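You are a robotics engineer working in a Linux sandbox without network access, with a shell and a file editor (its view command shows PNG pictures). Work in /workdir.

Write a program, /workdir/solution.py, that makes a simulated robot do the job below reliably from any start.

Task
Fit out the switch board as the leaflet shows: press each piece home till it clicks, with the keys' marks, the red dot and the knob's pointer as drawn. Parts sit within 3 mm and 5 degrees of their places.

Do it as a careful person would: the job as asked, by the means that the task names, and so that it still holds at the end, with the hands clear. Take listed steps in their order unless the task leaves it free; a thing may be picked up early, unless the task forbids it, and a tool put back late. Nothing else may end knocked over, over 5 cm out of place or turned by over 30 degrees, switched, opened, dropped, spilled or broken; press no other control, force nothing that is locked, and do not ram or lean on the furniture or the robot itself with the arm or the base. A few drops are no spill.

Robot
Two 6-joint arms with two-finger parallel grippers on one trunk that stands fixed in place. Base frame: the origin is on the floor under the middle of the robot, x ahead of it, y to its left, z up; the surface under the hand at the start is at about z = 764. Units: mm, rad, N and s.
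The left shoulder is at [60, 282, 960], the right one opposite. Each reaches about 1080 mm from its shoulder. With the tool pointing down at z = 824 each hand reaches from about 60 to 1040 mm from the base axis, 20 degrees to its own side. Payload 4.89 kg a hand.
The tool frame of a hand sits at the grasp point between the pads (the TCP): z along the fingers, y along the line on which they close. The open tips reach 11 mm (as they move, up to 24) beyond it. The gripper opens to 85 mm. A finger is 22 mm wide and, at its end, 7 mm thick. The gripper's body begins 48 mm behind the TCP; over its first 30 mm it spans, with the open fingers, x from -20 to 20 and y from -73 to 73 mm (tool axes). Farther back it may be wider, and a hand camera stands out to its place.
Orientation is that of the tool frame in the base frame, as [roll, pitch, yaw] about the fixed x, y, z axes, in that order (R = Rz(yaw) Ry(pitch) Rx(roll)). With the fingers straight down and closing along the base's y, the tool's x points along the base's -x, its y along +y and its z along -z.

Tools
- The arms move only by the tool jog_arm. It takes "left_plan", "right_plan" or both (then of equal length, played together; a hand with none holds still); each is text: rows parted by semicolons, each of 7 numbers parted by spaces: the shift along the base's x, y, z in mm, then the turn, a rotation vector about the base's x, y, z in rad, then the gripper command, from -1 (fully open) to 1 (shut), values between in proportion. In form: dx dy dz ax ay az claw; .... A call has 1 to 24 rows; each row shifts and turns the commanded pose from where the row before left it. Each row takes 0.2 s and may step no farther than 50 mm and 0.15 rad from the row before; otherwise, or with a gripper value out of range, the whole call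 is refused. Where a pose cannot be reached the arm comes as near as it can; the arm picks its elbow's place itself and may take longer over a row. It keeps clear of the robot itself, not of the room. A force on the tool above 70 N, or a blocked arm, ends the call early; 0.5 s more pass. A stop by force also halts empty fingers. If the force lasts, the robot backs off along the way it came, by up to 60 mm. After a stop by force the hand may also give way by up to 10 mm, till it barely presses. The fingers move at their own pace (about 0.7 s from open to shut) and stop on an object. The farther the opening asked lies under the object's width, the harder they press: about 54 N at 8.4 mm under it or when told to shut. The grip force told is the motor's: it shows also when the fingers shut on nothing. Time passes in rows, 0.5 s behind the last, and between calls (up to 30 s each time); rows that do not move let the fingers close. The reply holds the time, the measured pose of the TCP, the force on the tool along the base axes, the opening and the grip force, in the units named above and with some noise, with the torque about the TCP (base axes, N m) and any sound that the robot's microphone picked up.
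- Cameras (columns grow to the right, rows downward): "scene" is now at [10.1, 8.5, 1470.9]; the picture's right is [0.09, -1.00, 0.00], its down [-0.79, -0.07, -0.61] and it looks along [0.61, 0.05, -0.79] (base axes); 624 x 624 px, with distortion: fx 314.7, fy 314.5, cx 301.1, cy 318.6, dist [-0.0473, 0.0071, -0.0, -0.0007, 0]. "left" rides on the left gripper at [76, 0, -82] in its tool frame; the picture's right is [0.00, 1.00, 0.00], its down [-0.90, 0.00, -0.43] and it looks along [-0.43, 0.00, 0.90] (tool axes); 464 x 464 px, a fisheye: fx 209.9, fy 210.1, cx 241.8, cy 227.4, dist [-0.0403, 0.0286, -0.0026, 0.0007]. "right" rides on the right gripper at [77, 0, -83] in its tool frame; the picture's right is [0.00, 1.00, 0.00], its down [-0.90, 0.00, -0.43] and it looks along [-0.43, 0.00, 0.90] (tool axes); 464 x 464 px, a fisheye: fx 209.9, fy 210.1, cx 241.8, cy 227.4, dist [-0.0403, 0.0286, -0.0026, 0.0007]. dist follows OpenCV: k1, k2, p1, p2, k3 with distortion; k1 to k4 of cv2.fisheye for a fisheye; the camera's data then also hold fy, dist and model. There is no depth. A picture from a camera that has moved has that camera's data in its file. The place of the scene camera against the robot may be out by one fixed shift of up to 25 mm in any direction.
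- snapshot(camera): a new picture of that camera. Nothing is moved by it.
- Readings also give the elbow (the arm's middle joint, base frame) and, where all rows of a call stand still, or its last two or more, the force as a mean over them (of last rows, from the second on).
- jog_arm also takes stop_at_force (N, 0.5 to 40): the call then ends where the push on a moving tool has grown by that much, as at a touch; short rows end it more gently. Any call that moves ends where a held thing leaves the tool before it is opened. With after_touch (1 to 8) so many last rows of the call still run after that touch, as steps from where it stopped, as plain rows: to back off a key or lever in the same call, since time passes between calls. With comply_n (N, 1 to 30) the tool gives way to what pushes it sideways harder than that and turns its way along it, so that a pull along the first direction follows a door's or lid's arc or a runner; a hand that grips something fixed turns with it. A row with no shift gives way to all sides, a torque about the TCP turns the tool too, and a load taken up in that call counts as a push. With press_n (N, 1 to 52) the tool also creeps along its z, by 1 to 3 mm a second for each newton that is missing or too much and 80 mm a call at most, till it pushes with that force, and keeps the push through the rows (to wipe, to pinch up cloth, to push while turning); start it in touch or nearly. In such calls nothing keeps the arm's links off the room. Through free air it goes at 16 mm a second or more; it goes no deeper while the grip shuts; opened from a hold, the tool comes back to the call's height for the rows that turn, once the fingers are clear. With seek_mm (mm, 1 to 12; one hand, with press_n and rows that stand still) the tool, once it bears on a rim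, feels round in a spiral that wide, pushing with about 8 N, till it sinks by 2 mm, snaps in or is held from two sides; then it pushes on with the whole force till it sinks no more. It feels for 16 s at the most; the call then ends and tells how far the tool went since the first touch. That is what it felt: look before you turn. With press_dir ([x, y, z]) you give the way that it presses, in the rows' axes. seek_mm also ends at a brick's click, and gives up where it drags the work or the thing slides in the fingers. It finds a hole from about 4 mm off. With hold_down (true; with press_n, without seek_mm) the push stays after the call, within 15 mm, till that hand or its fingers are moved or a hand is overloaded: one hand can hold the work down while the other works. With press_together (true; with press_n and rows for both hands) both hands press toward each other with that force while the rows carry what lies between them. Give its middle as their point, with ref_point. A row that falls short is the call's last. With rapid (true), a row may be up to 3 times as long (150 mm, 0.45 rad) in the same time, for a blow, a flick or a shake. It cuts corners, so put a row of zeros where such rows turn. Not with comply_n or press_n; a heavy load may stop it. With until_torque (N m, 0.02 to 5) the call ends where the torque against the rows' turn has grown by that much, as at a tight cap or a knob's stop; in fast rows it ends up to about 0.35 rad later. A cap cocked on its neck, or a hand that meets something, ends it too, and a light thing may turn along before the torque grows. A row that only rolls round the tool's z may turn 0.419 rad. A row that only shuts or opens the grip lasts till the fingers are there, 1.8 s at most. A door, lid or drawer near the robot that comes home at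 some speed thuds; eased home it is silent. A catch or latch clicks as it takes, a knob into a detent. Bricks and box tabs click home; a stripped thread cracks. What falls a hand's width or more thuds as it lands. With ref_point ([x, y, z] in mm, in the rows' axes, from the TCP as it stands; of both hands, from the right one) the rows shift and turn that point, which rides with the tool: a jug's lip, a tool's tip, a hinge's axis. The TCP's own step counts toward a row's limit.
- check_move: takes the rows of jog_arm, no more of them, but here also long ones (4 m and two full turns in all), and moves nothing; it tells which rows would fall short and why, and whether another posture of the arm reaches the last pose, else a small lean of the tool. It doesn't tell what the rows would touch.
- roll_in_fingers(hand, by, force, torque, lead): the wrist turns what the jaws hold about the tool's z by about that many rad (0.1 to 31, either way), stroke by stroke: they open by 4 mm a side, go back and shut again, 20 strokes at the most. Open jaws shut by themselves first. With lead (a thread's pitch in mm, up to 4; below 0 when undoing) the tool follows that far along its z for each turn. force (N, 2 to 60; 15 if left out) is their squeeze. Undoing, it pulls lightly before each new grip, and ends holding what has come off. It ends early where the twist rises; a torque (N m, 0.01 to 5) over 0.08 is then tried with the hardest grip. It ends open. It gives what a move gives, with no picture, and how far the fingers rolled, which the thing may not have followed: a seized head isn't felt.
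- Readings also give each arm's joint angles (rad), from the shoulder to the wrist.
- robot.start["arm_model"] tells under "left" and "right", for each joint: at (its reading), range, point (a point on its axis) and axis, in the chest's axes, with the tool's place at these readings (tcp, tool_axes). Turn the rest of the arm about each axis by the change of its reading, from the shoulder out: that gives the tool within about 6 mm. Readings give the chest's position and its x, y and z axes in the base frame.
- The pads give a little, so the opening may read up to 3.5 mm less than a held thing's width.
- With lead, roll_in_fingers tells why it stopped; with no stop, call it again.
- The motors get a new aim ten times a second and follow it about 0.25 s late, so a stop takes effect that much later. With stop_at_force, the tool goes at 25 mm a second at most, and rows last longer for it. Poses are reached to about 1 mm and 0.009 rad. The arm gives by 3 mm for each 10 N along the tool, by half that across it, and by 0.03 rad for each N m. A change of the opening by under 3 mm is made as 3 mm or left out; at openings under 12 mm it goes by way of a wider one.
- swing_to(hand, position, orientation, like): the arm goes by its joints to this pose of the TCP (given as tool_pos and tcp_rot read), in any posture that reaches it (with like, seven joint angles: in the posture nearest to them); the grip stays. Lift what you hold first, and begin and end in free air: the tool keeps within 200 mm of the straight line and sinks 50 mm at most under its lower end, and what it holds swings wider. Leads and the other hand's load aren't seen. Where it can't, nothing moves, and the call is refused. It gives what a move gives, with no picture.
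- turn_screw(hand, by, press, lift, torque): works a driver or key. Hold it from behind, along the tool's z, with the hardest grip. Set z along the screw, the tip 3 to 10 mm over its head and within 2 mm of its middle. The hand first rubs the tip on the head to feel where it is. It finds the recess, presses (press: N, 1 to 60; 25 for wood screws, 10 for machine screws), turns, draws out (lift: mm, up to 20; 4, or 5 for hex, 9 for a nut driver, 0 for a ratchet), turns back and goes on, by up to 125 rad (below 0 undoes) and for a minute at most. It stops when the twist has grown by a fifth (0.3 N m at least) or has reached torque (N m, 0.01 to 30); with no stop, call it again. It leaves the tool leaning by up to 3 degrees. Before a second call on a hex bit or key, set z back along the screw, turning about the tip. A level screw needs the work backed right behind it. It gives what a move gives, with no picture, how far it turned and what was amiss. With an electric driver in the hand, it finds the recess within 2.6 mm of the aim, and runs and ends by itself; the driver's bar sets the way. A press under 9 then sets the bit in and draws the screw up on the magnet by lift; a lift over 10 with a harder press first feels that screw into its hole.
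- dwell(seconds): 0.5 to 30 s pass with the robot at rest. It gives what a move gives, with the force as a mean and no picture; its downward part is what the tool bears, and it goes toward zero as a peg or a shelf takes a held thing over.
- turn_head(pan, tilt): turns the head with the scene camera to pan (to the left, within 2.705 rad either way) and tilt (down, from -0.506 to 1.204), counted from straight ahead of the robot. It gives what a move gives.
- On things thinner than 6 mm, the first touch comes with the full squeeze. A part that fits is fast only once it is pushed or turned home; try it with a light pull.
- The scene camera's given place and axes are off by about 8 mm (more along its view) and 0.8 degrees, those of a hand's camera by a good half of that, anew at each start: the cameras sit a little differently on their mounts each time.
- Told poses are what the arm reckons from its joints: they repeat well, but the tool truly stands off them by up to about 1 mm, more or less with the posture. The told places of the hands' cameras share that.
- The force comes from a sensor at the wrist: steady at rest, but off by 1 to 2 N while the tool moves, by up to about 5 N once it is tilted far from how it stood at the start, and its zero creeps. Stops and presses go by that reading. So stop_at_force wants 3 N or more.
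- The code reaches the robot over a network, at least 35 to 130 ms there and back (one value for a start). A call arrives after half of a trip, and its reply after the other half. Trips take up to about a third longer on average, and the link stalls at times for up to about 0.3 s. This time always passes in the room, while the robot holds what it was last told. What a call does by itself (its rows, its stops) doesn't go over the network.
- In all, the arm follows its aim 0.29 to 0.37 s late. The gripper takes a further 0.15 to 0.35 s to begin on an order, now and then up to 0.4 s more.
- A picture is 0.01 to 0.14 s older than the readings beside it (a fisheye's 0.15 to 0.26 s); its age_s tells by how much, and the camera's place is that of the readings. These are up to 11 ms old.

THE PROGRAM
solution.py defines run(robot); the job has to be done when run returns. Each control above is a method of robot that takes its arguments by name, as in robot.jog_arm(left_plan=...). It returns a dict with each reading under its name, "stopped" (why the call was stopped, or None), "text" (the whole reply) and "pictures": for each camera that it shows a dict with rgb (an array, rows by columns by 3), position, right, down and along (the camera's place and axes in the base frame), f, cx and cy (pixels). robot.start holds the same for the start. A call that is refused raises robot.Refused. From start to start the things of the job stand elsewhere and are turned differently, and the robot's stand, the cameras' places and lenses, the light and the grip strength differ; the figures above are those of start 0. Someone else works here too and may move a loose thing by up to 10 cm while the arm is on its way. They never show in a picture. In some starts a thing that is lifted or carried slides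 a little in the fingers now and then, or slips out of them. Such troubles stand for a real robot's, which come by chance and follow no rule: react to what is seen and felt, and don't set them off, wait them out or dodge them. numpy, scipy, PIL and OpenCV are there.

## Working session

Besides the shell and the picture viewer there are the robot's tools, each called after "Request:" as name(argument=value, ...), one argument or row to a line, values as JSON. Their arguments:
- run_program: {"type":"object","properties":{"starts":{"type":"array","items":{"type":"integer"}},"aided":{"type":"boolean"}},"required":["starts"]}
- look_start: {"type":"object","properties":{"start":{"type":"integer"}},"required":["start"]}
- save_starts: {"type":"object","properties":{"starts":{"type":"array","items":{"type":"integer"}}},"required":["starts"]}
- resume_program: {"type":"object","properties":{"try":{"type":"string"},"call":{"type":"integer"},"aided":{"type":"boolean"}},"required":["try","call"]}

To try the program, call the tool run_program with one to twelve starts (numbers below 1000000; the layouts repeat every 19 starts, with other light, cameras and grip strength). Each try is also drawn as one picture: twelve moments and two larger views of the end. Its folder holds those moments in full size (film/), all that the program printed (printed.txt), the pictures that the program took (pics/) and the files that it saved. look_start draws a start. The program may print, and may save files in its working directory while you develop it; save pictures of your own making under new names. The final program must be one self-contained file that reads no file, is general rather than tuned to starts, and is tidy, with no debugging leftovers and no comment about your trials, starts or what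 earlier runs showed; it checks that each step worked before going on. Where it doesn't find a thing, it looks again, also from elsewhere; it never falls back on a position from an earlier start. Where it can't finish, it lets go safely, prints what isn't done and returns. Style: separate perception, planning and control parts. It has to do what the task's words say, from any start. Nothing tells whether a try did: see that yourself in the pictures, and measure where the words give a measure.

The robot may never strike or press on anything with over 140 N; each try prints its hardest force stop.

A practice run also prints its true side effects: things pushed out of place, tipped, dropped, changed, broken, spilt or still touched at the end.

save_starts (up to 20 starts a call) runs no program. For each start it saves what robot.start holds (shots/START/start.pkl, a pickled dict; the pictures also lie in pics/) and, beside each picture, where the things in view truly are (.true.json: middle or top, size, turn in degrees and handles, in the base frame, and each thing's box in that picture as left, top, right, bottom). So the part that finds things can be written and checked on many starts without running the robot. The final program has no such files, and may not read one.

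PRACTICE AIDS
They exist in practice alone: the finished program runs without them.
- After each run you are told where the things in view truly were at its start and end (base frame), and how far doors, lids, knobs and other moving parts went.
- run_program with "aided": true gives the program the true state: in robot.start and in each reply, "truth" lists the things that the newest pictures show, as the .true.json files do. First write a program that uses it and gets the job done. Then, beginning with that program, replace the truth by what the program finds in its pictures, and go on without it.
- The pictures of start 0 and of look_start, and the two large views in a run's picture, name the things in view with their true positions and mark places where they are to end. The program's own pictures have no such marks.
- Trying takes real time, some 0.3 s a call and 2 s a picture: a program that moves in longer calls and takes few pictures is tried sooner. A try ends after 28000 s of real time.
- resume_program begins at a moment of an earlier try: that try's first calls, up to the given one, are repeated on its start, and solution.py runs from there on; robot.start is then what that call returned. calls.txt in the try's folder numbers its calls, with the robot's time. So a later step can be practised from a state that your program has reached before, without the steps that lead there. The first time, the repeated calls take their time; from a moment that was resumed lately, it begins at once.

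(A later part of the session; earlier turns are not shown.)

```bash
cd /workdir && cat src/f_control.py
```

```text
# =============================================================================
# Control
# =============================================================================

class Setback(Exception):
    """A step did not come off."""


class Rig:
    """The robot with its newest readings."""

    def __init__(self, robot):
        self.robot, self.readings = robot, robot.start
        self.clicks = 0
        self.hands = [Hand(self, "left"), Hand(self, "right")]

    def call(self, control, **arguments):
        try:
            self.readings = getattr(self.robot, control)(**arguments)
        except self.robot.Refused as refusal:
            raise Setback(f"a move was refused: {refusal}") from None
        heard = [line for line in self.readings["text"].splitlines() if line.startswith("heard")]
        self.clicks += any("snap" in line or "click" in line for line in heard)
        return self.readings["stopped"]

    def picture(self, camera):
        return self.robot.snapshot(camera=camera)["pictures"][camera]


class Hand:
    """One arm with its gripper and its camera."""

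    def __init__(self, rig, side):
        self.rig, self.side = rig, side
        self.sign = 1 if side == "left" else -1
        self.arm = Kinematics(rig.robot.start, side)
        self.claw = -1.0
        self.mount = None      # how the camera truly sits against its told place
        self.hold = None

    @property
    def other(self):
        return self.rig.hands[self.side == "left"]

    @property
    def tool(self):
        readings = self.rig.readings
        return pose(Rotation.from_euler("xyz", readings[f"{self.side}_tcp_rot"]).as_matrix(),
                    readings[f"{self.side}_tool_pos"])

    @property
    def gap(self):
        return self.rig.readings[f"{self.side}_finger_gap"]

    @property
    def force(self):
        return np.array(self.rig.readings[f"{self.side}_contact_force"])

    def jog(self, steps, **options):
        """Play rows of shifts and turns; tells why they were stopped, if they were."""
        for first in range(0, len(steps), 24):
            plan = "; ".join(" ".join(f"{value:.5f}" for value in (*step, self.claw)) for step in steps[first:first + 24])
            stopped = self.rig.call("jog_arm", **{f"{self.side}_plan": plan}, **options)
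            if self.hold is not None and self.gap < self.hold.width - 9:
                self.hold = None
                raise Setback("the part slipped out of the fingers")
            if stopped:
                return stopped
        return None

    def follow(self, path, pace=48.0, **options):
        """Go through some poses in rows that are as long as the pace allows."""
        steps, last, limit = [], path[0], np.array([pace, 0.145])
        for here, ahead in zip(path[1:], path[2:] + [None]):
            if ahead is None or np.any(distance_between(last, ahead) > limit):
                count = int(np.max(distance_between(last, here) / limit)) + 1
                steps += [offset_between(last, here) / count] * count
                last = here
        return self.jog(steps + [np.zeros(6)] * 2, **options)

    def move(self, goal, pace=48.0, level=None):
        """Go straight to a pose through free air, on the way no lower than a level."""
        for _ in range(3):
            path = self.arm.path(self.tool, goal)
            if level is not None:
                path[1:-1] = [self.raised(tool, level - 3) for tool in path[1:-1]]
            stopped = self.follow(path, pace)
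            shift, angle = distance_between(self.tool, goal)
            if shift < 3 and angle < 0.03:
                return
            if stopped and "force" in stopped:
                break
        raise Setback(f"the {self.side} hand did not get where it was sent")

    def feel(self, goal, force=5.0):
        """Go slowly toward a pose; tells whether a touch ended that."""
        return bool(self.follow(self.arm.path(self.tool, goal), 4.0, stop_at_force=force))

    def raised(self, tool, level):
        """A pose moved up till the hand and its load are above a level."""
        points = hand_points(whole(self.gap))
        if self.hold is not None:
            points = np.vstack([points, apply(inverse(self.hold.grip), self.hold.kind.shape.corners)])
        return shifted(tool, max(level - tool[2, 3] - (points @ tool[2, :3]).min(), 0) * Z)

    def travel(self, goal, level):
        """Go up to a level, across, and down to a pose."""
        start, end = self.raised(self.tool, level), self.raised(goal, level)
        if start[2, 3] > self.tool[2, 3] + 4:
            self.move(start, 30.0)
        if end[2, 3] > goal[2, 3] + 4:
            self.move(end, level=level)
            self.move(goal, 20.0)
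        else:
            self.move(goal, level=level)

    def park(self, level):
        home = pose(DOWN, (430, 440 * self.sign, 1000))
        if distance_between(self.tool, home)[0] > 10:
            self.travel(home, level)

    def open(self, gap=85.0):
        self.claw, self.hold = float(np.clip(1 - gap / 42.6, -1, 1)), None
        self.jog([np.zeros(6)])

    def shut(self):
        self.claw = 1.0
        self.jog([np.zeros(6)])

    def press(self, force, rows=5, **options):
        """Push straight down with a force."""
        return self.jog([np.zeros(6)] * rows, press_n=force, press_dir=[0, 0, -1], **options)

    def look(self):
        return View(self.rig.picture(self.side), self.mount,
                    [(hand_shape(whole(hand.gap)), hand.tool) for hand in (self, self.other)])


class Fitter:
    """Does the job, one seat after the other."""

    ATTEMPTS = 8
    PRESSES = (22, 32, 42, 52)

    def __init__(self, robot):
        self.rig = Rig(robot)
        self.hands = self.rig.hands
        self.bench = None

    def hand_of(self, arm):
        return next(hand for hand in self.hands if hand.arm is arm)

    def travel(self, hand, goal):
        hand.travel(goal, self.bench.safe_level)

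    def park(self, hand):
        hand.park(self.bench.safe_level if self.bench else TABLE_HEIGHT + 130)

    def look(self, hand):
        view = hand.look()
        weigh_colours(view, self.bench.board)
        return view

    # ----- getting to know the bench

    def sight_board(self):
        """Find the board roughly with the scene camera, turning the head if need be."""
        for aim in (None, (0.0, 0.9), (0.4, 0.8), (-0.4, 0.8)):
            if aim is not None:
                self.rig.call("turn_head", pan=aim[0], tilt=aim[1])
            board, match = spot_board(View(self.rig.picture("scene")), (700, 0, TABLE_HEIGHT - TABLE_LEVEL), 300,
                                      np.radians(np.arange(-30, 31, 2)))
            if match > 0.45:
                return board
        raise Setback("the switch board is not to be seen")

    def calibrate(self, hand, board):
        """Look at the bare plate from several sides to learn how the camera sits; gives the board's pose."""
        level, views = board[2, 3] + 45, []
        hand.travel(overview(hand.arm, apply(board, (-50, 0, 240)), level), level)
        board = spot_board(hand.look(), board[:3, 3], 90, yaw_of(board) + np.radians(np.arange(-6, 7, 2)))[0]
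        for distance in (175, 200):
            for yaw, lean in ((0, (0, 0, 0)), (1.3, (0, -0.15, 0)), (-1.3, (0, -0.15, 0)),
                              (0, (0, -0.55, 0)), (0, (-0.55 * hand.sign, 0, 0))):
                rotation = turn(lean) @ turn(yaw * Z) @ DOWN
                tool = pose(rotation, board[:3, 3] - rotation @ (distance * unit((-0.15, 0, 1)) + CAMERA_IN_TOOL))
                tool = hand.raised(tool, level)
                if hand.arm.joints_for(tool) is not None:
                    hand.travel(tool, level)
                    views.append(hand.look())
            result = calibrate(views, board)
            if result is not None and result[2] < 0.4:
                hand.mount = result[0]
                return result[1]
        raise Setback(f"the {hand.side} camera does not make out the cover plate")

    def overviews(self, hand, places):
        """Views from above some places in the board's frame, mirrored for the right hand."""
        self.park(hand.other)
        hand.open()
        views = []
        for x, y in places:
            tool = overview(hand.arm, apply(self.bench.board, (x, y * hand.sign, 185)), 0)
            if tool is not None:
                self.travel(hand, hand.raised(tool, self.bench.safe_level))
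                views.append(self.look(hand))
        return views

    def prepare(self):
        """Find the board, set up both hand cameras and take stock of the parts."""
        for hand in self.hands:
            self.park(hand)
        board, views, boards = self.sight_board(), [], []
        for hand in self.hands:
            self.park(hand.other)
            board = self.calibrate(hand, board)
            boards.append(board)
            self.bench = Bench(nudged(boards[0], offset_between(boards[0], board) / 2))
            views += self.overviews(hand, ((70, 60), (70, 170), (70, 280), (-170, 280), (-170, 170), (-170, 60)))
        self.take_stock(views, (-270, 200), (-350, 350))

    def take_stock(self, views, xs, ys):
        """Replace what is known of the loose parts in a region of the board's frame by what views show."""
        bench = self.bench
        found = find_parts(views, bench.board, xs, ys, bench.wanted, bench.fitted)
        for old in bench.loose:
            x, y, _ = apply(inverse(bench.board), old.centre)
            inside = xs[0] + 15 < x < xs[1] - 15 and ys[0] + 15 < y < ys[1] - 15
            if not inside and not overlaps(old, [s.body for s in found]):
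                found.append(old)
        bench.loose = found

    def search(self, wide):
        """Look the table over again, from other places if the search is a wide one."""
        places = ((110, 40), (110, 200), (110, 360), (-60, 360), (-60, 200), (-240, 360), (-240, 200), (-240, 40)) \
            if wide else ((50, 80), (50, 260), (-100, 170), (-220, 260), (-220, 80))
        views = [view for hand in self.hands for view in self.overviews(hand, places)]
        self.take_stock(views, (-430, 290) if wide else (-380, 200), (-470, 470) if wide else (-410, 410))

    def look_round(self, hand, tool, spot, reach):
        """Take stock within a reach of a spot, from two sides of a tool pose."""
        self.park(hand.other)
        if hand.gap < 80:
            hand.open()
        views = []
        for viewpoint in viewpoints(self.bench, hand.arm, tool, spot):
            self.travel(hand, viewpoint)
            views.append(self.look(hand))
        self.take_stock_near(views, spot, reach)
        return views

    def take_stock_near(self, views, spot, reach):
        x, y, _ = apply(inverse(self.bench.board), spot)
        self.take_stock(views, (x - reach, x + reach), (y - reach, y + reach))

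    def look_down_on(self, spot, reach, hand=None):
        """Take stock around a spot from above it."""
        hand = hand or self.hands[int(spot[1] < 0)]
        tool = overview(hand.arm, np.array([spot[0] - 40, spot[1], self.bench.board[2, 3] + 150]), 0)
        if tool is not None:
            self.look_round(hand, hand.raised(tool, self.bench.safe_level), spot, reach)

    # ----- taking a part up

    def candidates(self, kind, spot=None, reach=np.inf):
        near = [s for s in self.bench.loose if s.kind is kind and (spot is None or np.linalg.norm(s.centre - spot) < reach)]
        return sorted(near, key=lambda s: -s.support * min(s.fill, 1) * (1 - 2 * s.leak) - 0.5 * s.marked)

    def choose(self, planner):
        """The part for a seat that is the easiest to take, and the way to take it."""
        kind = planner.seat.kind
        for wide in (False, True):
            if not self.candidates(kind):
                self.search(wide)
        missing = sum(seat.kind is kind and seat not in self.bench.filled for seat in SEATS)
        sightings = self.candidates(kind)[:missing]
        if not sightings:
            raise Setback(f"no {kind.name} is to be seen")
        plans = [(s, planner.pick(s)) for s in sightings]
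        plans = [plan for plan in plans if plan[1] is not None]
        if not plans:
            self.look_down_on(sightings[0].centre, 80)
            raise Setback(f"there is no room to grip the {kind.name}")
        return min(plans, key=lambda plan: plan[1].cost)

    def take_up(self, planner):
        """Pick up a part for a seat; gives the hand that holds it."""
        bench, kind = self.bench, planner.seat.kind
        sighting, move = self.choose(planner)
        spot = sighting.centre
        views = self.look_round(self.hand_of(move.arm), bench.drawn_back(move.tool), spot, 75)
        if not self.candidates(kind, spot, 60):
            self.take_stock_near(views, spot, 140)
            raise Setback(f"the {kind.name} is not where it was")
        sighting = min(self.candidates(kind, spot, 60), key=lambda s: np.linalg.norm(s.centre - spot))
        for _ in range(3):
            move = planner.pick(sighting, move)
            if move is None:
                raise Setback(f"there is no room to grip the {kind.name}")
            hand = self.hand_of(move.arm)
            self.park(hand.other)
            self.travel(hand, bench.drawn_back(move.tool))
            hand.open(move.opening)
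            hand.move(backed(move.tool, 45), 20.0)
            views.append(self.look(hand))
            before, screens = sighting.where, bench.screens(sighting)
            if not still_there(sighting, views[-1], screens):
                raise Setback(f"the {kind.name} has moved")
            refine(sighting, views[-3:], screens)
            shift, angle = distance_between(before, sighting.where)
            if shift < 2.5 and angle < 0.1:
                break
        self.grip(hand, sighting, move.hold)
        return hand

    def grip(self, hand, sighting, hold):
        """Close on a part from just behind the hold, and lift it."""
        goal = sighting.where @ hold.grip
        hand.move(backed(goal, 30), 10.0)
        if hand.feel(goal) and distance_between(hand.tool, goal)[0] > 3:
            hand.move(backed(goal, 45), 15.0)
            raise Setback("a finger met something on the way down")
        self.close_on(hand, sighting.where, hold)
        self.bench.loose.remove(sighting)
        hand.move(shifted(hand.tool, 20 * Z), 8.0)
        hand.move(self.bench.drawn_back(hand.tool, 25), 25.0)

    def close_on(self, hand, where, hold):
        """Shut the jaws on a part at a pose and check by the opening that they have it."""
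        opening = hand.gap
        hand.shut()
        if not -4.5 < hand.gap - hold.width < 3 + 15 * hold.skew:
            hand.open(opening)
            hand.move(backed(hand.tool, 45), 15.0)
            raise Setback(f"the jaws did not close on the {hold.kind.name} as planned")
        grip = inverse(where) @ hand.tool
        grip[:3, 3] += grip[:3, 1] * (grip[:3, 1] @ (hold.grip[:3, 3] - grip[:3, 3]))
        hand.hold = Hold(hold.kind, grip, hand.gap, hold.firmness, hold.skew)

    def check_hold(self, hand, views):
        """Learn from views how the part now sits between the jaws."""
        hold, tool = hand.hold, hand.tool
        seen = find_held(hold.kind, tool @ inverse(hold.grip), tool, views, self.bench.screens())
        if seen.support < 0.25:
            raise Setback(f"the {hold.kind.name} is not to be made out between the jaws")
        hand.hold = Hold(hold.kind, inverse(seen.where) @ tool, hand.gap, hold.firmness, hold.skew)

    # ----- turning it upright

    def hand_over(self, giver, planner):
        """Pass the part to the other hand; gives that hand."""
        taker, move = giver.other, planner.hand_over(giver.arm, giver.hold)
        for _ in range(3):
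            if move is None:
                raise Setback("the other hand cannot take the part")
            taker.open(move.opening)
            self.travel(giver, move.giver_tool)
            self.travel(taker, backed(move.tool, 60))
            self.check_hold(giver, [self.look(giver), self.look(taker)])
            move = planner.hand_over(giver.arm, giver.hold, preferred=move)
            where = giver.tool @ inverse(giver.hold.grip)
            if move is not None and distance_between(where @ move.hold.grip, backed(taker.tool, -60))[1] < 0.45:
                break
            self.park(taker)
        else:
            raise Setback("the part does not stay put in the fingers")
        goal = where @ move.hold.grip
        if abs(taker.gap - move.opening) > 4:
            taker.open(move.opening)
        taker.move(backed(goal, 35), 15.0)
        if taker.feel(goal) and distance_between(taker.tool, goal)[0] > 3:
            taker.move(backed(goal, 60), 15.0)
            raise Setback("the hands touched")
        self.close_on(taker, where, move.hold)
        giver.open(giver.gap + 12)
        giver.move(backed(giver.tool, 60), 15.0)
        self.check_hold(taker, [self.look(taker), self.look(giver)])
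        return taker

    def lay_down(self, hand):
        """Lay the held part on the table in front of the board."""
        self.park(hand.other)
        goal = resting_place(self.bench, hand.arm, hand.hold)
        if goal is not None:
            self.travel(hand, shifted(goal, 25 * Z))
        hand.feel(shifted(hand.tool, (TABLE_HEIGHT - 15 - hand.tool[2, 3]) * Z), 4.0)
        spot = apply(hand.tool @ inverse(hand.hold.grip), hand.hold.kind.shape.centre)
        hand.move(shifted(hand.tool, 1.5 * Z))
        hand.open(hand.gap + 14)
        hand.move(backed(hand.tool, 45), 15.0)
        self.look_down_on(spot, 90, hand)

    # ----- fitting it

    def line_up(self, hand, planner):
        """Bring the held part to just above its seat; gives the tool's pose with the part home."""
        bench, seat = self.bench, planner.seat
        self.park(hand.other)
        for _ in range(4):
            move = planner.insertion(hand.arm, hand.hold, 6.0, hand.tool)
            if move is None:
                return None
            hover = shifted(move.tool, (seat.kind.depth + 14) * Z)
            if distance_between(hand.tool, hover)[0] > 15 or distance_between(hand.tool, hover)[1] > 0.2:
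                self.travel(hand, hover)
            else:
                hand.move(hover, 10.0)
            view = self.look(hand)
            self.check_hold(hand, [view])
            part = (seat.kind.shape, hand.tool @ inverse(hand.hold.grip))
            bench.board = track_board(view, bench.board, bench.screens()[1:] + [part])
            again = planner.insertion(hand.arm, hand.hold, 6.0, hand.tool)
            if again is not None:
                shift, angle = distance_between(again.tool, move.tool)
                if shift < 4 and angle < 0.08:
                    return again.tool
        return None

    def enter(self, hand, home, depth):
        """Lower the held part into its seat, feeling for the opening if it meets the rim."""
        def sunk():
            return self.rig.clicks > clicks or hand.tool[2, 3] - home[2, 3] < depth - 6.5

        clicks = self.rig.clicks
        hand.move(shifted(home, (depth + 5) * Z), 6.0)
        hand.feel(home, 4.0)
        if not sunk():
            hand.press(20, comply_n=3)
        if not sunk():
            hand.press(2)
            hand.press(22, seek_mm=5)
        if not sunk():
            hand.press(2)
            hand.move(shifted(home, (depth + 14) * Z), 8.0)
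        return sunk()

    def press_home(self, hand, clicks):
        """Press harder and harder till a click is heard, then take the push off."""
        for force in self.PRESSES:
            if self.rig.clicks == clicks:
                hand.press(force, comply_n=6)
        hand.press(2)
        return self.rig.clicks > clicks

    def insert(self, hand, planner):
        """Put the held part into its seat and let go; tells whether it clicked, or None if the hold does not suit."""
        clicks = self.rig.clicks
        for _ in range(3):
            home = self.line_up(hand, planner)
            if home is None:
                return None
            if self.enter(hand, home, planner.seat.kind.depth):
                clicked = self.press_home(hand, clicks)
                hand.open(hand.gap + 7)
                hand.move(shifted(hand.tool, 45 * Z), 15.0)
                return clicked
        raise Setback("the part does not go into its seat")

    def push_in(self, hand, sighting):
        """Press a part that stands in its seat with the shut finger tips; tells whether it clicked."""
        top = apply(sighting.where, (0, 0, sighting.kind.shape.corners[:, 2].max()))
        tools = [pose(turn(yaw * Z) @ DOWN, top + finger_reach(0) * Z) for yaw in (np.pi / 2, -np.pi / 2, 0)]
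        tools = [tool for tool in tools if hand.arm.joints_for(shifted(tool, 40 * Z)) is not None]
        if not tools:
            raise Setback("the seat is out of reach")
        tool, clicks = min(tools, key=lambda t: distance_between(t, hand.tool)[1]), self.rig.clicks
        hand.shut()
        self.travel(hand, shifted(tool, 10 * Z))
        hand.feel(shifted(tool, -20 * Z), 4.0)
        clicked = self.press_home(hand, clicks)
        hand.move(shifted(hand.tool, 45 * Z), 15.0)
        hand.open()
        return clicked

    def in_seat(self, hand, seat):
        """The part that the hand's camera sees standing in a seat, turned as it should be."""
        hand.open()
        return find_seated(seat.kind, self.bench.seat_pose(seat), [self.look(hand)], self.bench.screens())

    def attempt(self, seat):
        """Fetch a part, turn it upright and press it home."""
        planner = Planner(self.bench, [hand.arm for hand in self.hands], seat)
        hand = self.take_up(planner)
        self.check_hold(hand, [self.look(hand)])
        for _ in range(4):
            suits = planner.insertion(hand.arm, hand.hold, 6.0) is not None
            clicked = self.insert(hand, planner) if suits else None
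            if clicked is not None:
                break
            hand = self.hand_over(hand, planner)
        else:
            raise Setback("the part cannot be turned upright")
        seen = self.in_seat(hand, seat)
        if seen is not None and not clicked:
            clicked = self.push_in(hand, seen)
        if not clicked:
            self.look_down_on(self.bench.seat_pose(seat)[:3, 3], 100, hand)
            raise Setback("the part did not click home")

    def recover(self, spots):
        """Free both hands, and look where a part may have fallen."""
        for hand in sorted(self.hands, key=lambda hand: hand.hold is not None):
            if hand.hold is not None:
                self.lay_down(hand)
            elif hand.gap < 80:
                hand.move(self.bench.drawn_back(hand.tool), 20.0)
                hand.open()

    def fit(self, seat):
        """Fill one seat; gives what was amiss if that fails."""
        trouble = None
        for _ in range(self.ATTEMPTS):
            try:
                if trouble is not None:
                    self.recover([])
                self.attempt(seat)
                self.bench.filled.append(seat)
                return None
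            except Setback as setback:
                trouble = str(setback)
                print(f"{seat.kind.name}: {trouble}")
        return trouble

    def finish(self):
        for hand in self.hands:
            self.park(hand)


def run(robot):
    fitter = Fitter(robot)
    fitter.prepare()
    for seat in SEATS:
        trouble = fitter.fit(seat)
        if trouble:
            print(f"Not done: {seat.kind.name}, because {trouble}.")
    fitter.finish()
```

```bash
cd /workdir && cat hooks.py dev.py t_plan.py t_find.py; ls; ls runs
```

```text
# ---- development hooks (not part of the final file) ----
import pickle, time, traceback
np.set_printoptions(suppress=True, precision=1, linewidth=200)
LOG = dict(views=[], calls=[]); OUT = open('trace.txt', 'w'); STATE = {}
def P(*a): print('[%4.0f #%d]' % (STATE['rig'].readings['t'], STATE['n']), *a, file=OUT, flush=True)
def deg(a, b): return np.degrees(offset_between(a, b)[3:])
def S(s): return 'None' if s is None else f"{s.kind.name} {s.centre} tilt{np.degrees(angle_between(s.where[:3,2],Z)):.0f} yaw{np.degrees(yaw_of(s.where)):.0f} m{s.merit:.0f} f{s.fill:.2f} s{s.support:.2f} l{s.leak:.2f} k{s.marked:.2f}"
def M(m): return 'None' if m is None else f"cost{m.cost:.2f} w{m.hold.width:.0f}/{m.opening:.0f} firm{m.hold.firmness:.2f} skew{m.hold.skew:.2f} lean{m.hold.lean:.2f} toollean{angle_between(m.tool[:3,2],-Z):.2f} at{m.tool[:3,3]}"
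def pack(x):
    if isinstance(x, View): return ('view', x.tag)
    if isinstance(x, Kind): return ('kind', x.name)
    if isinstance(x, Shape): return ('shape', next((k.name for k in KINDS if k.shape is x), 'FIXTURE' if x is FIXTURE else 'BOX'))
    if isinstance(x, Sighting): return ('sighting', x.kind.name, x.where.copy())
    if isinstance(x, (list, tuple)): return [pack(y) for y in x]
    return x
def spy(name, show):
    f = globals()[name]
    def g(*a):
        args = pack(a); t = time.process_time(); r = f(*a); LOG['calls'].append((name, STATE['n'], args, pack(r))); P(name, show(r, *a), '(%.1fs)' % (time.process_time() - t)); return r
    globals()[name] = g
spy('find_parts', lambda r, *a: ''.join('\n        ' + S(s) for s in r))
spy('find_held', lambda r, k, e, tool, v, o: f"{S(r)} views{len(v)} slid {offset_between(e, r.where)[:3] @ tool[:3,:3]} {deg(e, r.where) @ tool[:3,:3]}")
spy('find_seated', lambda r, k, h, *a: S(r) + ('' if r is None else f' off {r.where[:3,3]-h[:3,3]}'))
spy('still_there', lambda r, *a: r)
spy('refine', lambda r, s, *a: S(s))
spy('track_board', lambda r, v, b, o: f'{r[:3,3]} {r[:3,3]-b[:3,3]} {np.degrees(yaw_of(r)):.2f}')
spy('calibrate', lambda r, *a: r and f'{r[0][:3,3]} {r[1][:3,3]} {np.degrees(yaw_of(r[1])):.2f} e{r[2]:.2f}')
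def method(cls, name, show):
    f = getattr(cls, name)
    def g(self, *a, **k):
        t = time.process_time(); r = f(self, *a, **k); line = show(self, r, *a, **k)
        if line: P(name, line, '(%.1fs)' % (time.process_time() - t))
        return r
    setattr(cls, name, g)
def called(self, r, *a, **k):
    STATE['n'] += 1; heard = [l for l in self.readings['text'].splitlines() if l.startswith('heard')]
    if heard or (r and 'as was asked' not in r): return f'{heard} {r}'
def shot(self, r, camera): STATE['n'] += 1
def looked(self, r):
    r.tag = len(LOG['views']); LOG['views'].append(dict(call=STATE['n'], side=self.side, mount=self.mount, hands=[(h.gap, h.tool) for h in (self, self.other)], board=STATE['fitter'].bench and STATE['fitter'].bench.board))
method(Rig, 'call', called); method(Rig, 'picture', shot); method(Hand, 'look', looked)
method(Hand, 'feel', lambda s, r, goal, *a: f'{s.side} touch={r} off {s.tool[:3,3]-goal[:3,3]} F{s.force}')
method(Hand, 'press', lambda s, r, f, **k: f'{f} {k} {s.tool[:3,3]} F{s.force} gap{s.gap}')
method(Hand, 'shut', lambda s, r: f'{s.side} gap {s.gap} F{s.force}')
method(Planner, 'pick', lambda s, r, x, *a: f"{x.kind.name} {x.centre} {r and 'LR'[s.arms.index(r.arm)]} {M(r)}")
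method(Fitter, 'line_up', lambda s, r, *a: 'None' if r is None else f'home {r[:3,3]} lean {np.degrees(angle_between(r[:3,2],-Z)):.1f}')
method(Fitter, 'hand_over', lambda s, r, *a: f'to {r.side}')
method(Fitter, 'fit', lambda s, r, seat: f'======== {seat.kind.name} {r}')
_sb = Setback.__init__
def _init(self, m): _sb(self, m); P('SETBACK', m)
Setback.__init__ = _init
_fi = Fitter.__init__
def _finit(self, robot): _fi(self, robot); STATE.update(rig=self.rig, fitter=self, n=0); LOG['start'] = {k: v for k, v in robot.start.items() if k != 'pictures'}
Fitter.__init__ = _finit
_run = run
def run(robot):
    try: _run(robot)
    except Exception: P(traceback.format_exc()); raise
    finally: pickle.dump(LOG, open('log.pkl', 'wb')); P('cpu', time.process_time())
import os; os.environ['OMP_NUM_THREADS']=os.environ['OPENBLAS_NUM_THREADS']='1'
import glob, json, pickle, time, sys
for f in sorted(glob.glob('/workdir/src/[a-f]*.py')): exec(compile(open(f).read(),f,'exec'))
np.set_printoptions(suppress=True,precision=3,linewidth=200,legacy='1.25')
from camlib import save, grid
RUNS=[19,21,22,23,26,27,30,32,35,36]; KN={k.name:k for k in KINDS}
def crop(view,p,size=75,n=200,draw=()):
    p=np.array(p,float); z=unit(p-view.eye); x=unit(view.pose[:3,0]-z*(z@view.pose[:3,0])); y=np.cross(z,x)
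    t=(np.arange(n)+.5)*size/n-size/2
    im=(np.clip(view.sample(view.image,view.project(p+t[None,:,None]*x+t[:,None,None]*y),cv2.INTER_CUBIC),0,1)*255).astype(np.uint8).copy()
    for shape,T in draw:
        P=apply(T,shape.visible_edges(apply(inverse(T),view.eye))[0]); d=P-view.eye; Q=view.eye+d*(np.linalg.norm(p-view.eye)/(d@z))[:,None]-p
        for q in Q: cv2.circle(im,(int(((q@x+size/2)*n/size-.5)*16),int(((q@y+size/2)*n/size-.5)*16)),10,(255,0,255),-1,cv2.LINE_AA,4)
    return im
class Run:
    def __init__(s,name):
        s.dir=glob.glob(f'/workdir/runs/{name}*')[0]; s.log=pickle.load(open(s.dir+'/log.pkl','rb')); s.cache={}
        s.files=sorted((f[:-4] for f in glob.glob(s.dir+'/pics/*t.png') if '/000_' not in f),key=lambda f:int(f.split('/')[-1].split('_')[0]))
    def view(s,i):
        if i not in s.cache:
            e=s.log['views'][i]; f=s.files[i]; assert f.endswith(e['side']); pic=json.load(open(f+'.json')); pic['rgb']=cv2.imread(f+'.png')[...,::-1]
            v=View(pic,e['mount'],[(hand_shape(whole(g)),t) for g,t in e['hands']]); v.tag=i; v.call=e['call']; v.board=e['board']
            if e['board'] is not None: weigh_colours(v,e['board'])
            if len(s.cache)>40: s.cache.pop(next(iter(s.cache)))
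            s.cache[i]=v
        return s.cache[i]
    def at(s,call): return s.view(next(i for i,e in enumerate(s.log['views']) if e['call']==call))
    def unpack(s,x):
        if isinstance(x,tuple) and isinstance(x[0],str):
            if x[0]=='view': return s.view(x[1])
            if x[0]=='kind': return KN[x[1]]
            if x[0]=='shape': return KN[x[1]].shape if x[1] in KN else globals()[x[1]]
            if x[0]=='sighting': return Sighting(KN[x[1]],x[2].copy())
        if isinstance(x,list): return [s.unpack(y) for y in x]
        return x
    def call(s,name,n):
        c=next(c for c in s.log['calls'] if c[0]==name and c[1]==n); return s.unpack(c[2]),s.unpack(c[3])
def S(s): return 'None' if s is None else f"{s.kind.name} {s.centre} tilt{np.degrees(angle_between(s.where[:3,2],Z)):.0f} yaw{np.degrees(yaw_of(s.where)):.0f} m{s.merit:.0f} f{s.fill:.2f} s{s.support:.2f} l{s.leak:.2f} k{s.marked:.2f}"
def full(v): return (v.image*255).astype(np.uint8)
import copy
def evid(v,colour):
    w=copy.copy(v); e=(v.evidence[colour] if np.isscalar(colour) else v.evidence[list(colour)].max(0)).astype(np.float32); w.image=np.dstack([np.clip(e/2,0,1),np.clip(e/2,0,1)*.8,np.clip(-e/2,0,1)]); return w
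def survey(s):
    cal=pickle.load(open('/workdir/calib.pkl','rb')); log=pickle.load(open(f'/workdir/runs/007_start{s}/log.pkl','rb')); board=cal[s]['bleft']
    V=[View(v['pic'],cal[s][v['side']],[(hand_shape(whole(v['gap'])),v['tool'])]) for v in log['views']]
    for v in V: weigh_colours(v,board)
    return V,board
from dev import *
for k in KINDS:
    t=time.time(); T=top_holds(k); S=side_holds(k)
    print(k.name,len(T),len(S),round(time.time()-t,2),[(round(h.width,1),round(tip_corners(h)[0,2],1),round(h.firmness,2)) for h in T[:6]], len(k.shape.skin))
print(len(hand_points(40)))
for s in map(int,sys.argv[1:]):
    log=pickle.load(open(f'runs/007_start{s}/log.pkl','rb')); board,F=pickle.load(open(f'found{s}.pkl','rb'))
    arms=[Kinematics(log['start'],x) for x in('left','right')]; B=Bench(board); B.loose=[Sighting(KN[k],w) for k,w in F]
    print('start',s)
    for seat in SEATS:
        c=[x for x in B.loose if x.kind is seat.kind]
        if c:
            x=c[0]; t=time.time(); P=Planner(B,arms,seat); m=P.pick(x); t=time.time()-t
            line=f'  {seat.kind.name:15s} {(x.centre-board[:3,3]).round()} tilt {np.degrees(angle_between(x.where[:3,2],Z)):.0f} t{t:.1f} '
            if m is None: line+='NO PLAN'
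            else:
                line+=f"{'LR'[arms.index(m.arm)]} cost {m.cost:.2f} w{m.hold.width:.0f}/{m.opening:.0f} firm {m.hold.firmness:.2f} skew {m.hold.skew:.2f} toollean {angle_between(m.tool[:3,2],-Z):.2f} lean {m.hold.lean:.2f}"
                if not P.insertion(m.arm,m.hold):
                    h=P.hand_over(m.arm,m.hold); line+=' STAGE' if h is None else f' -> w{h.hold.width:.0f} firm {h.hold.firmness:.2f} room {P.room_between(m.hold,h.hold):.1f}'
            print(line); B.loose.remove(x)
        B.filled.append(seat)
from dev import *
cal=pickle.load(open('calib.pkl','rb')); KN={k.name:k for k in KINDS}; ims=[]
for s in map(int,sys.argv[1:]):
    log=pickle.load(open(f'runs/007_start{s}/log.pkl','rb')); board=cal[s]['bleft']; t0=time.time()
    V=[View(v['pic'],cal[s][v['side']],[(hand_shape(whole(v['gap'])),v['tool'])]) for v in log['views']]
    for v in V: weigh_colours(v,board)
    T={}
    for v in log['views']:
        for t in v['truth']:
            if t['name'] in KN: T[(t['name'],round(t['centre'][0]/15),round(t['centre'][1]/15))]=t
    T=list(T.values()); t1=time.time()
    F=find_parts(V,board,(-270,200),(-360,360),KINDS); print('start',s,len(F),round(t1-t0,1),round(time.time()-t1,1))
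    used=set(); row=[]; pickle.dump((board,[(f.kind.name,f.where) for f in F]),open(f'found{s}.pkl','wb'))
    for f in F:
        i=min(range(len(T)),key=lambda i:np.linalg.norm(T[i]['centre']-f.centre)); t=T[i]; d=f.centre-t['centre']; tilt=np.degrees(angle_between(f.where[:3,2],Z))
        ok=t['name']==f.kind.name and np.linalg.norm(d)<3 and abs(tilt-t['tilt'])<6; used.add(i)
        if not ok or f.support<.5 or f.fill<1 or f.leak>.1 or f.marked<-.03 or '-v' in sys.argv: print('  ','ok ' if ok else 'BAD',f.kind.name,(f.centre-board[:3,3]).round(),d.round(1),int(tilt),t['tilt'],'m%.0f fill%.2f sup%.2f leak%.2f mk%.2f'%(f.merit,f.fill,f.support,f.leak,f.marked))
        row.append(crop(views_of(f.centre,V,[(BOX,board)])[0],f.centre,75,150,[f.body]))
    for i,t in enumerate(T):
        if i not in used: print('   MISS',t['name'],(t['centre']-board[:3,3]).round(),t['tilt'])
    ims+=(row+[np.zeros((150,150,3),np.uint8)]*12)[:12]
save('pics/a.png',grid(ims,12))
build.sh
calib.pkl
camlib.py
colours.pkl
dev.py
ex1.py
ex2.py
ex3.py
ex4.py
ex5.py
ex6.py
ex7.py
ex8.py
fitlib.py
found19.pkl
found21.pkl
found22.pkl
found23.pkl
found26.pkl
found27.pkl
found30.pkl
found32.pkl
found35.pkl
found36.pkl
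hooks.py
lib0.py
lib1.py
parts_fit.py
pics
plate_fit.py
runs
shots
show_truth.py
solution.py
src
start0
t_a.py
t_calib.py
t_col.py
t_dims.py
t_find.py
t_label.py
t_palette.py
t_plan.py
t_plot.py
t_x.py
002_start1
003_start1
004_start1
005_start0
006_start1
007_start19
007_start21
007_start22
007_start23
007_start26
007_start27
007_start30
007_start32
007_start35
007_start36
008_start0
009_start0
010_start0
011_start19
011_start26
```

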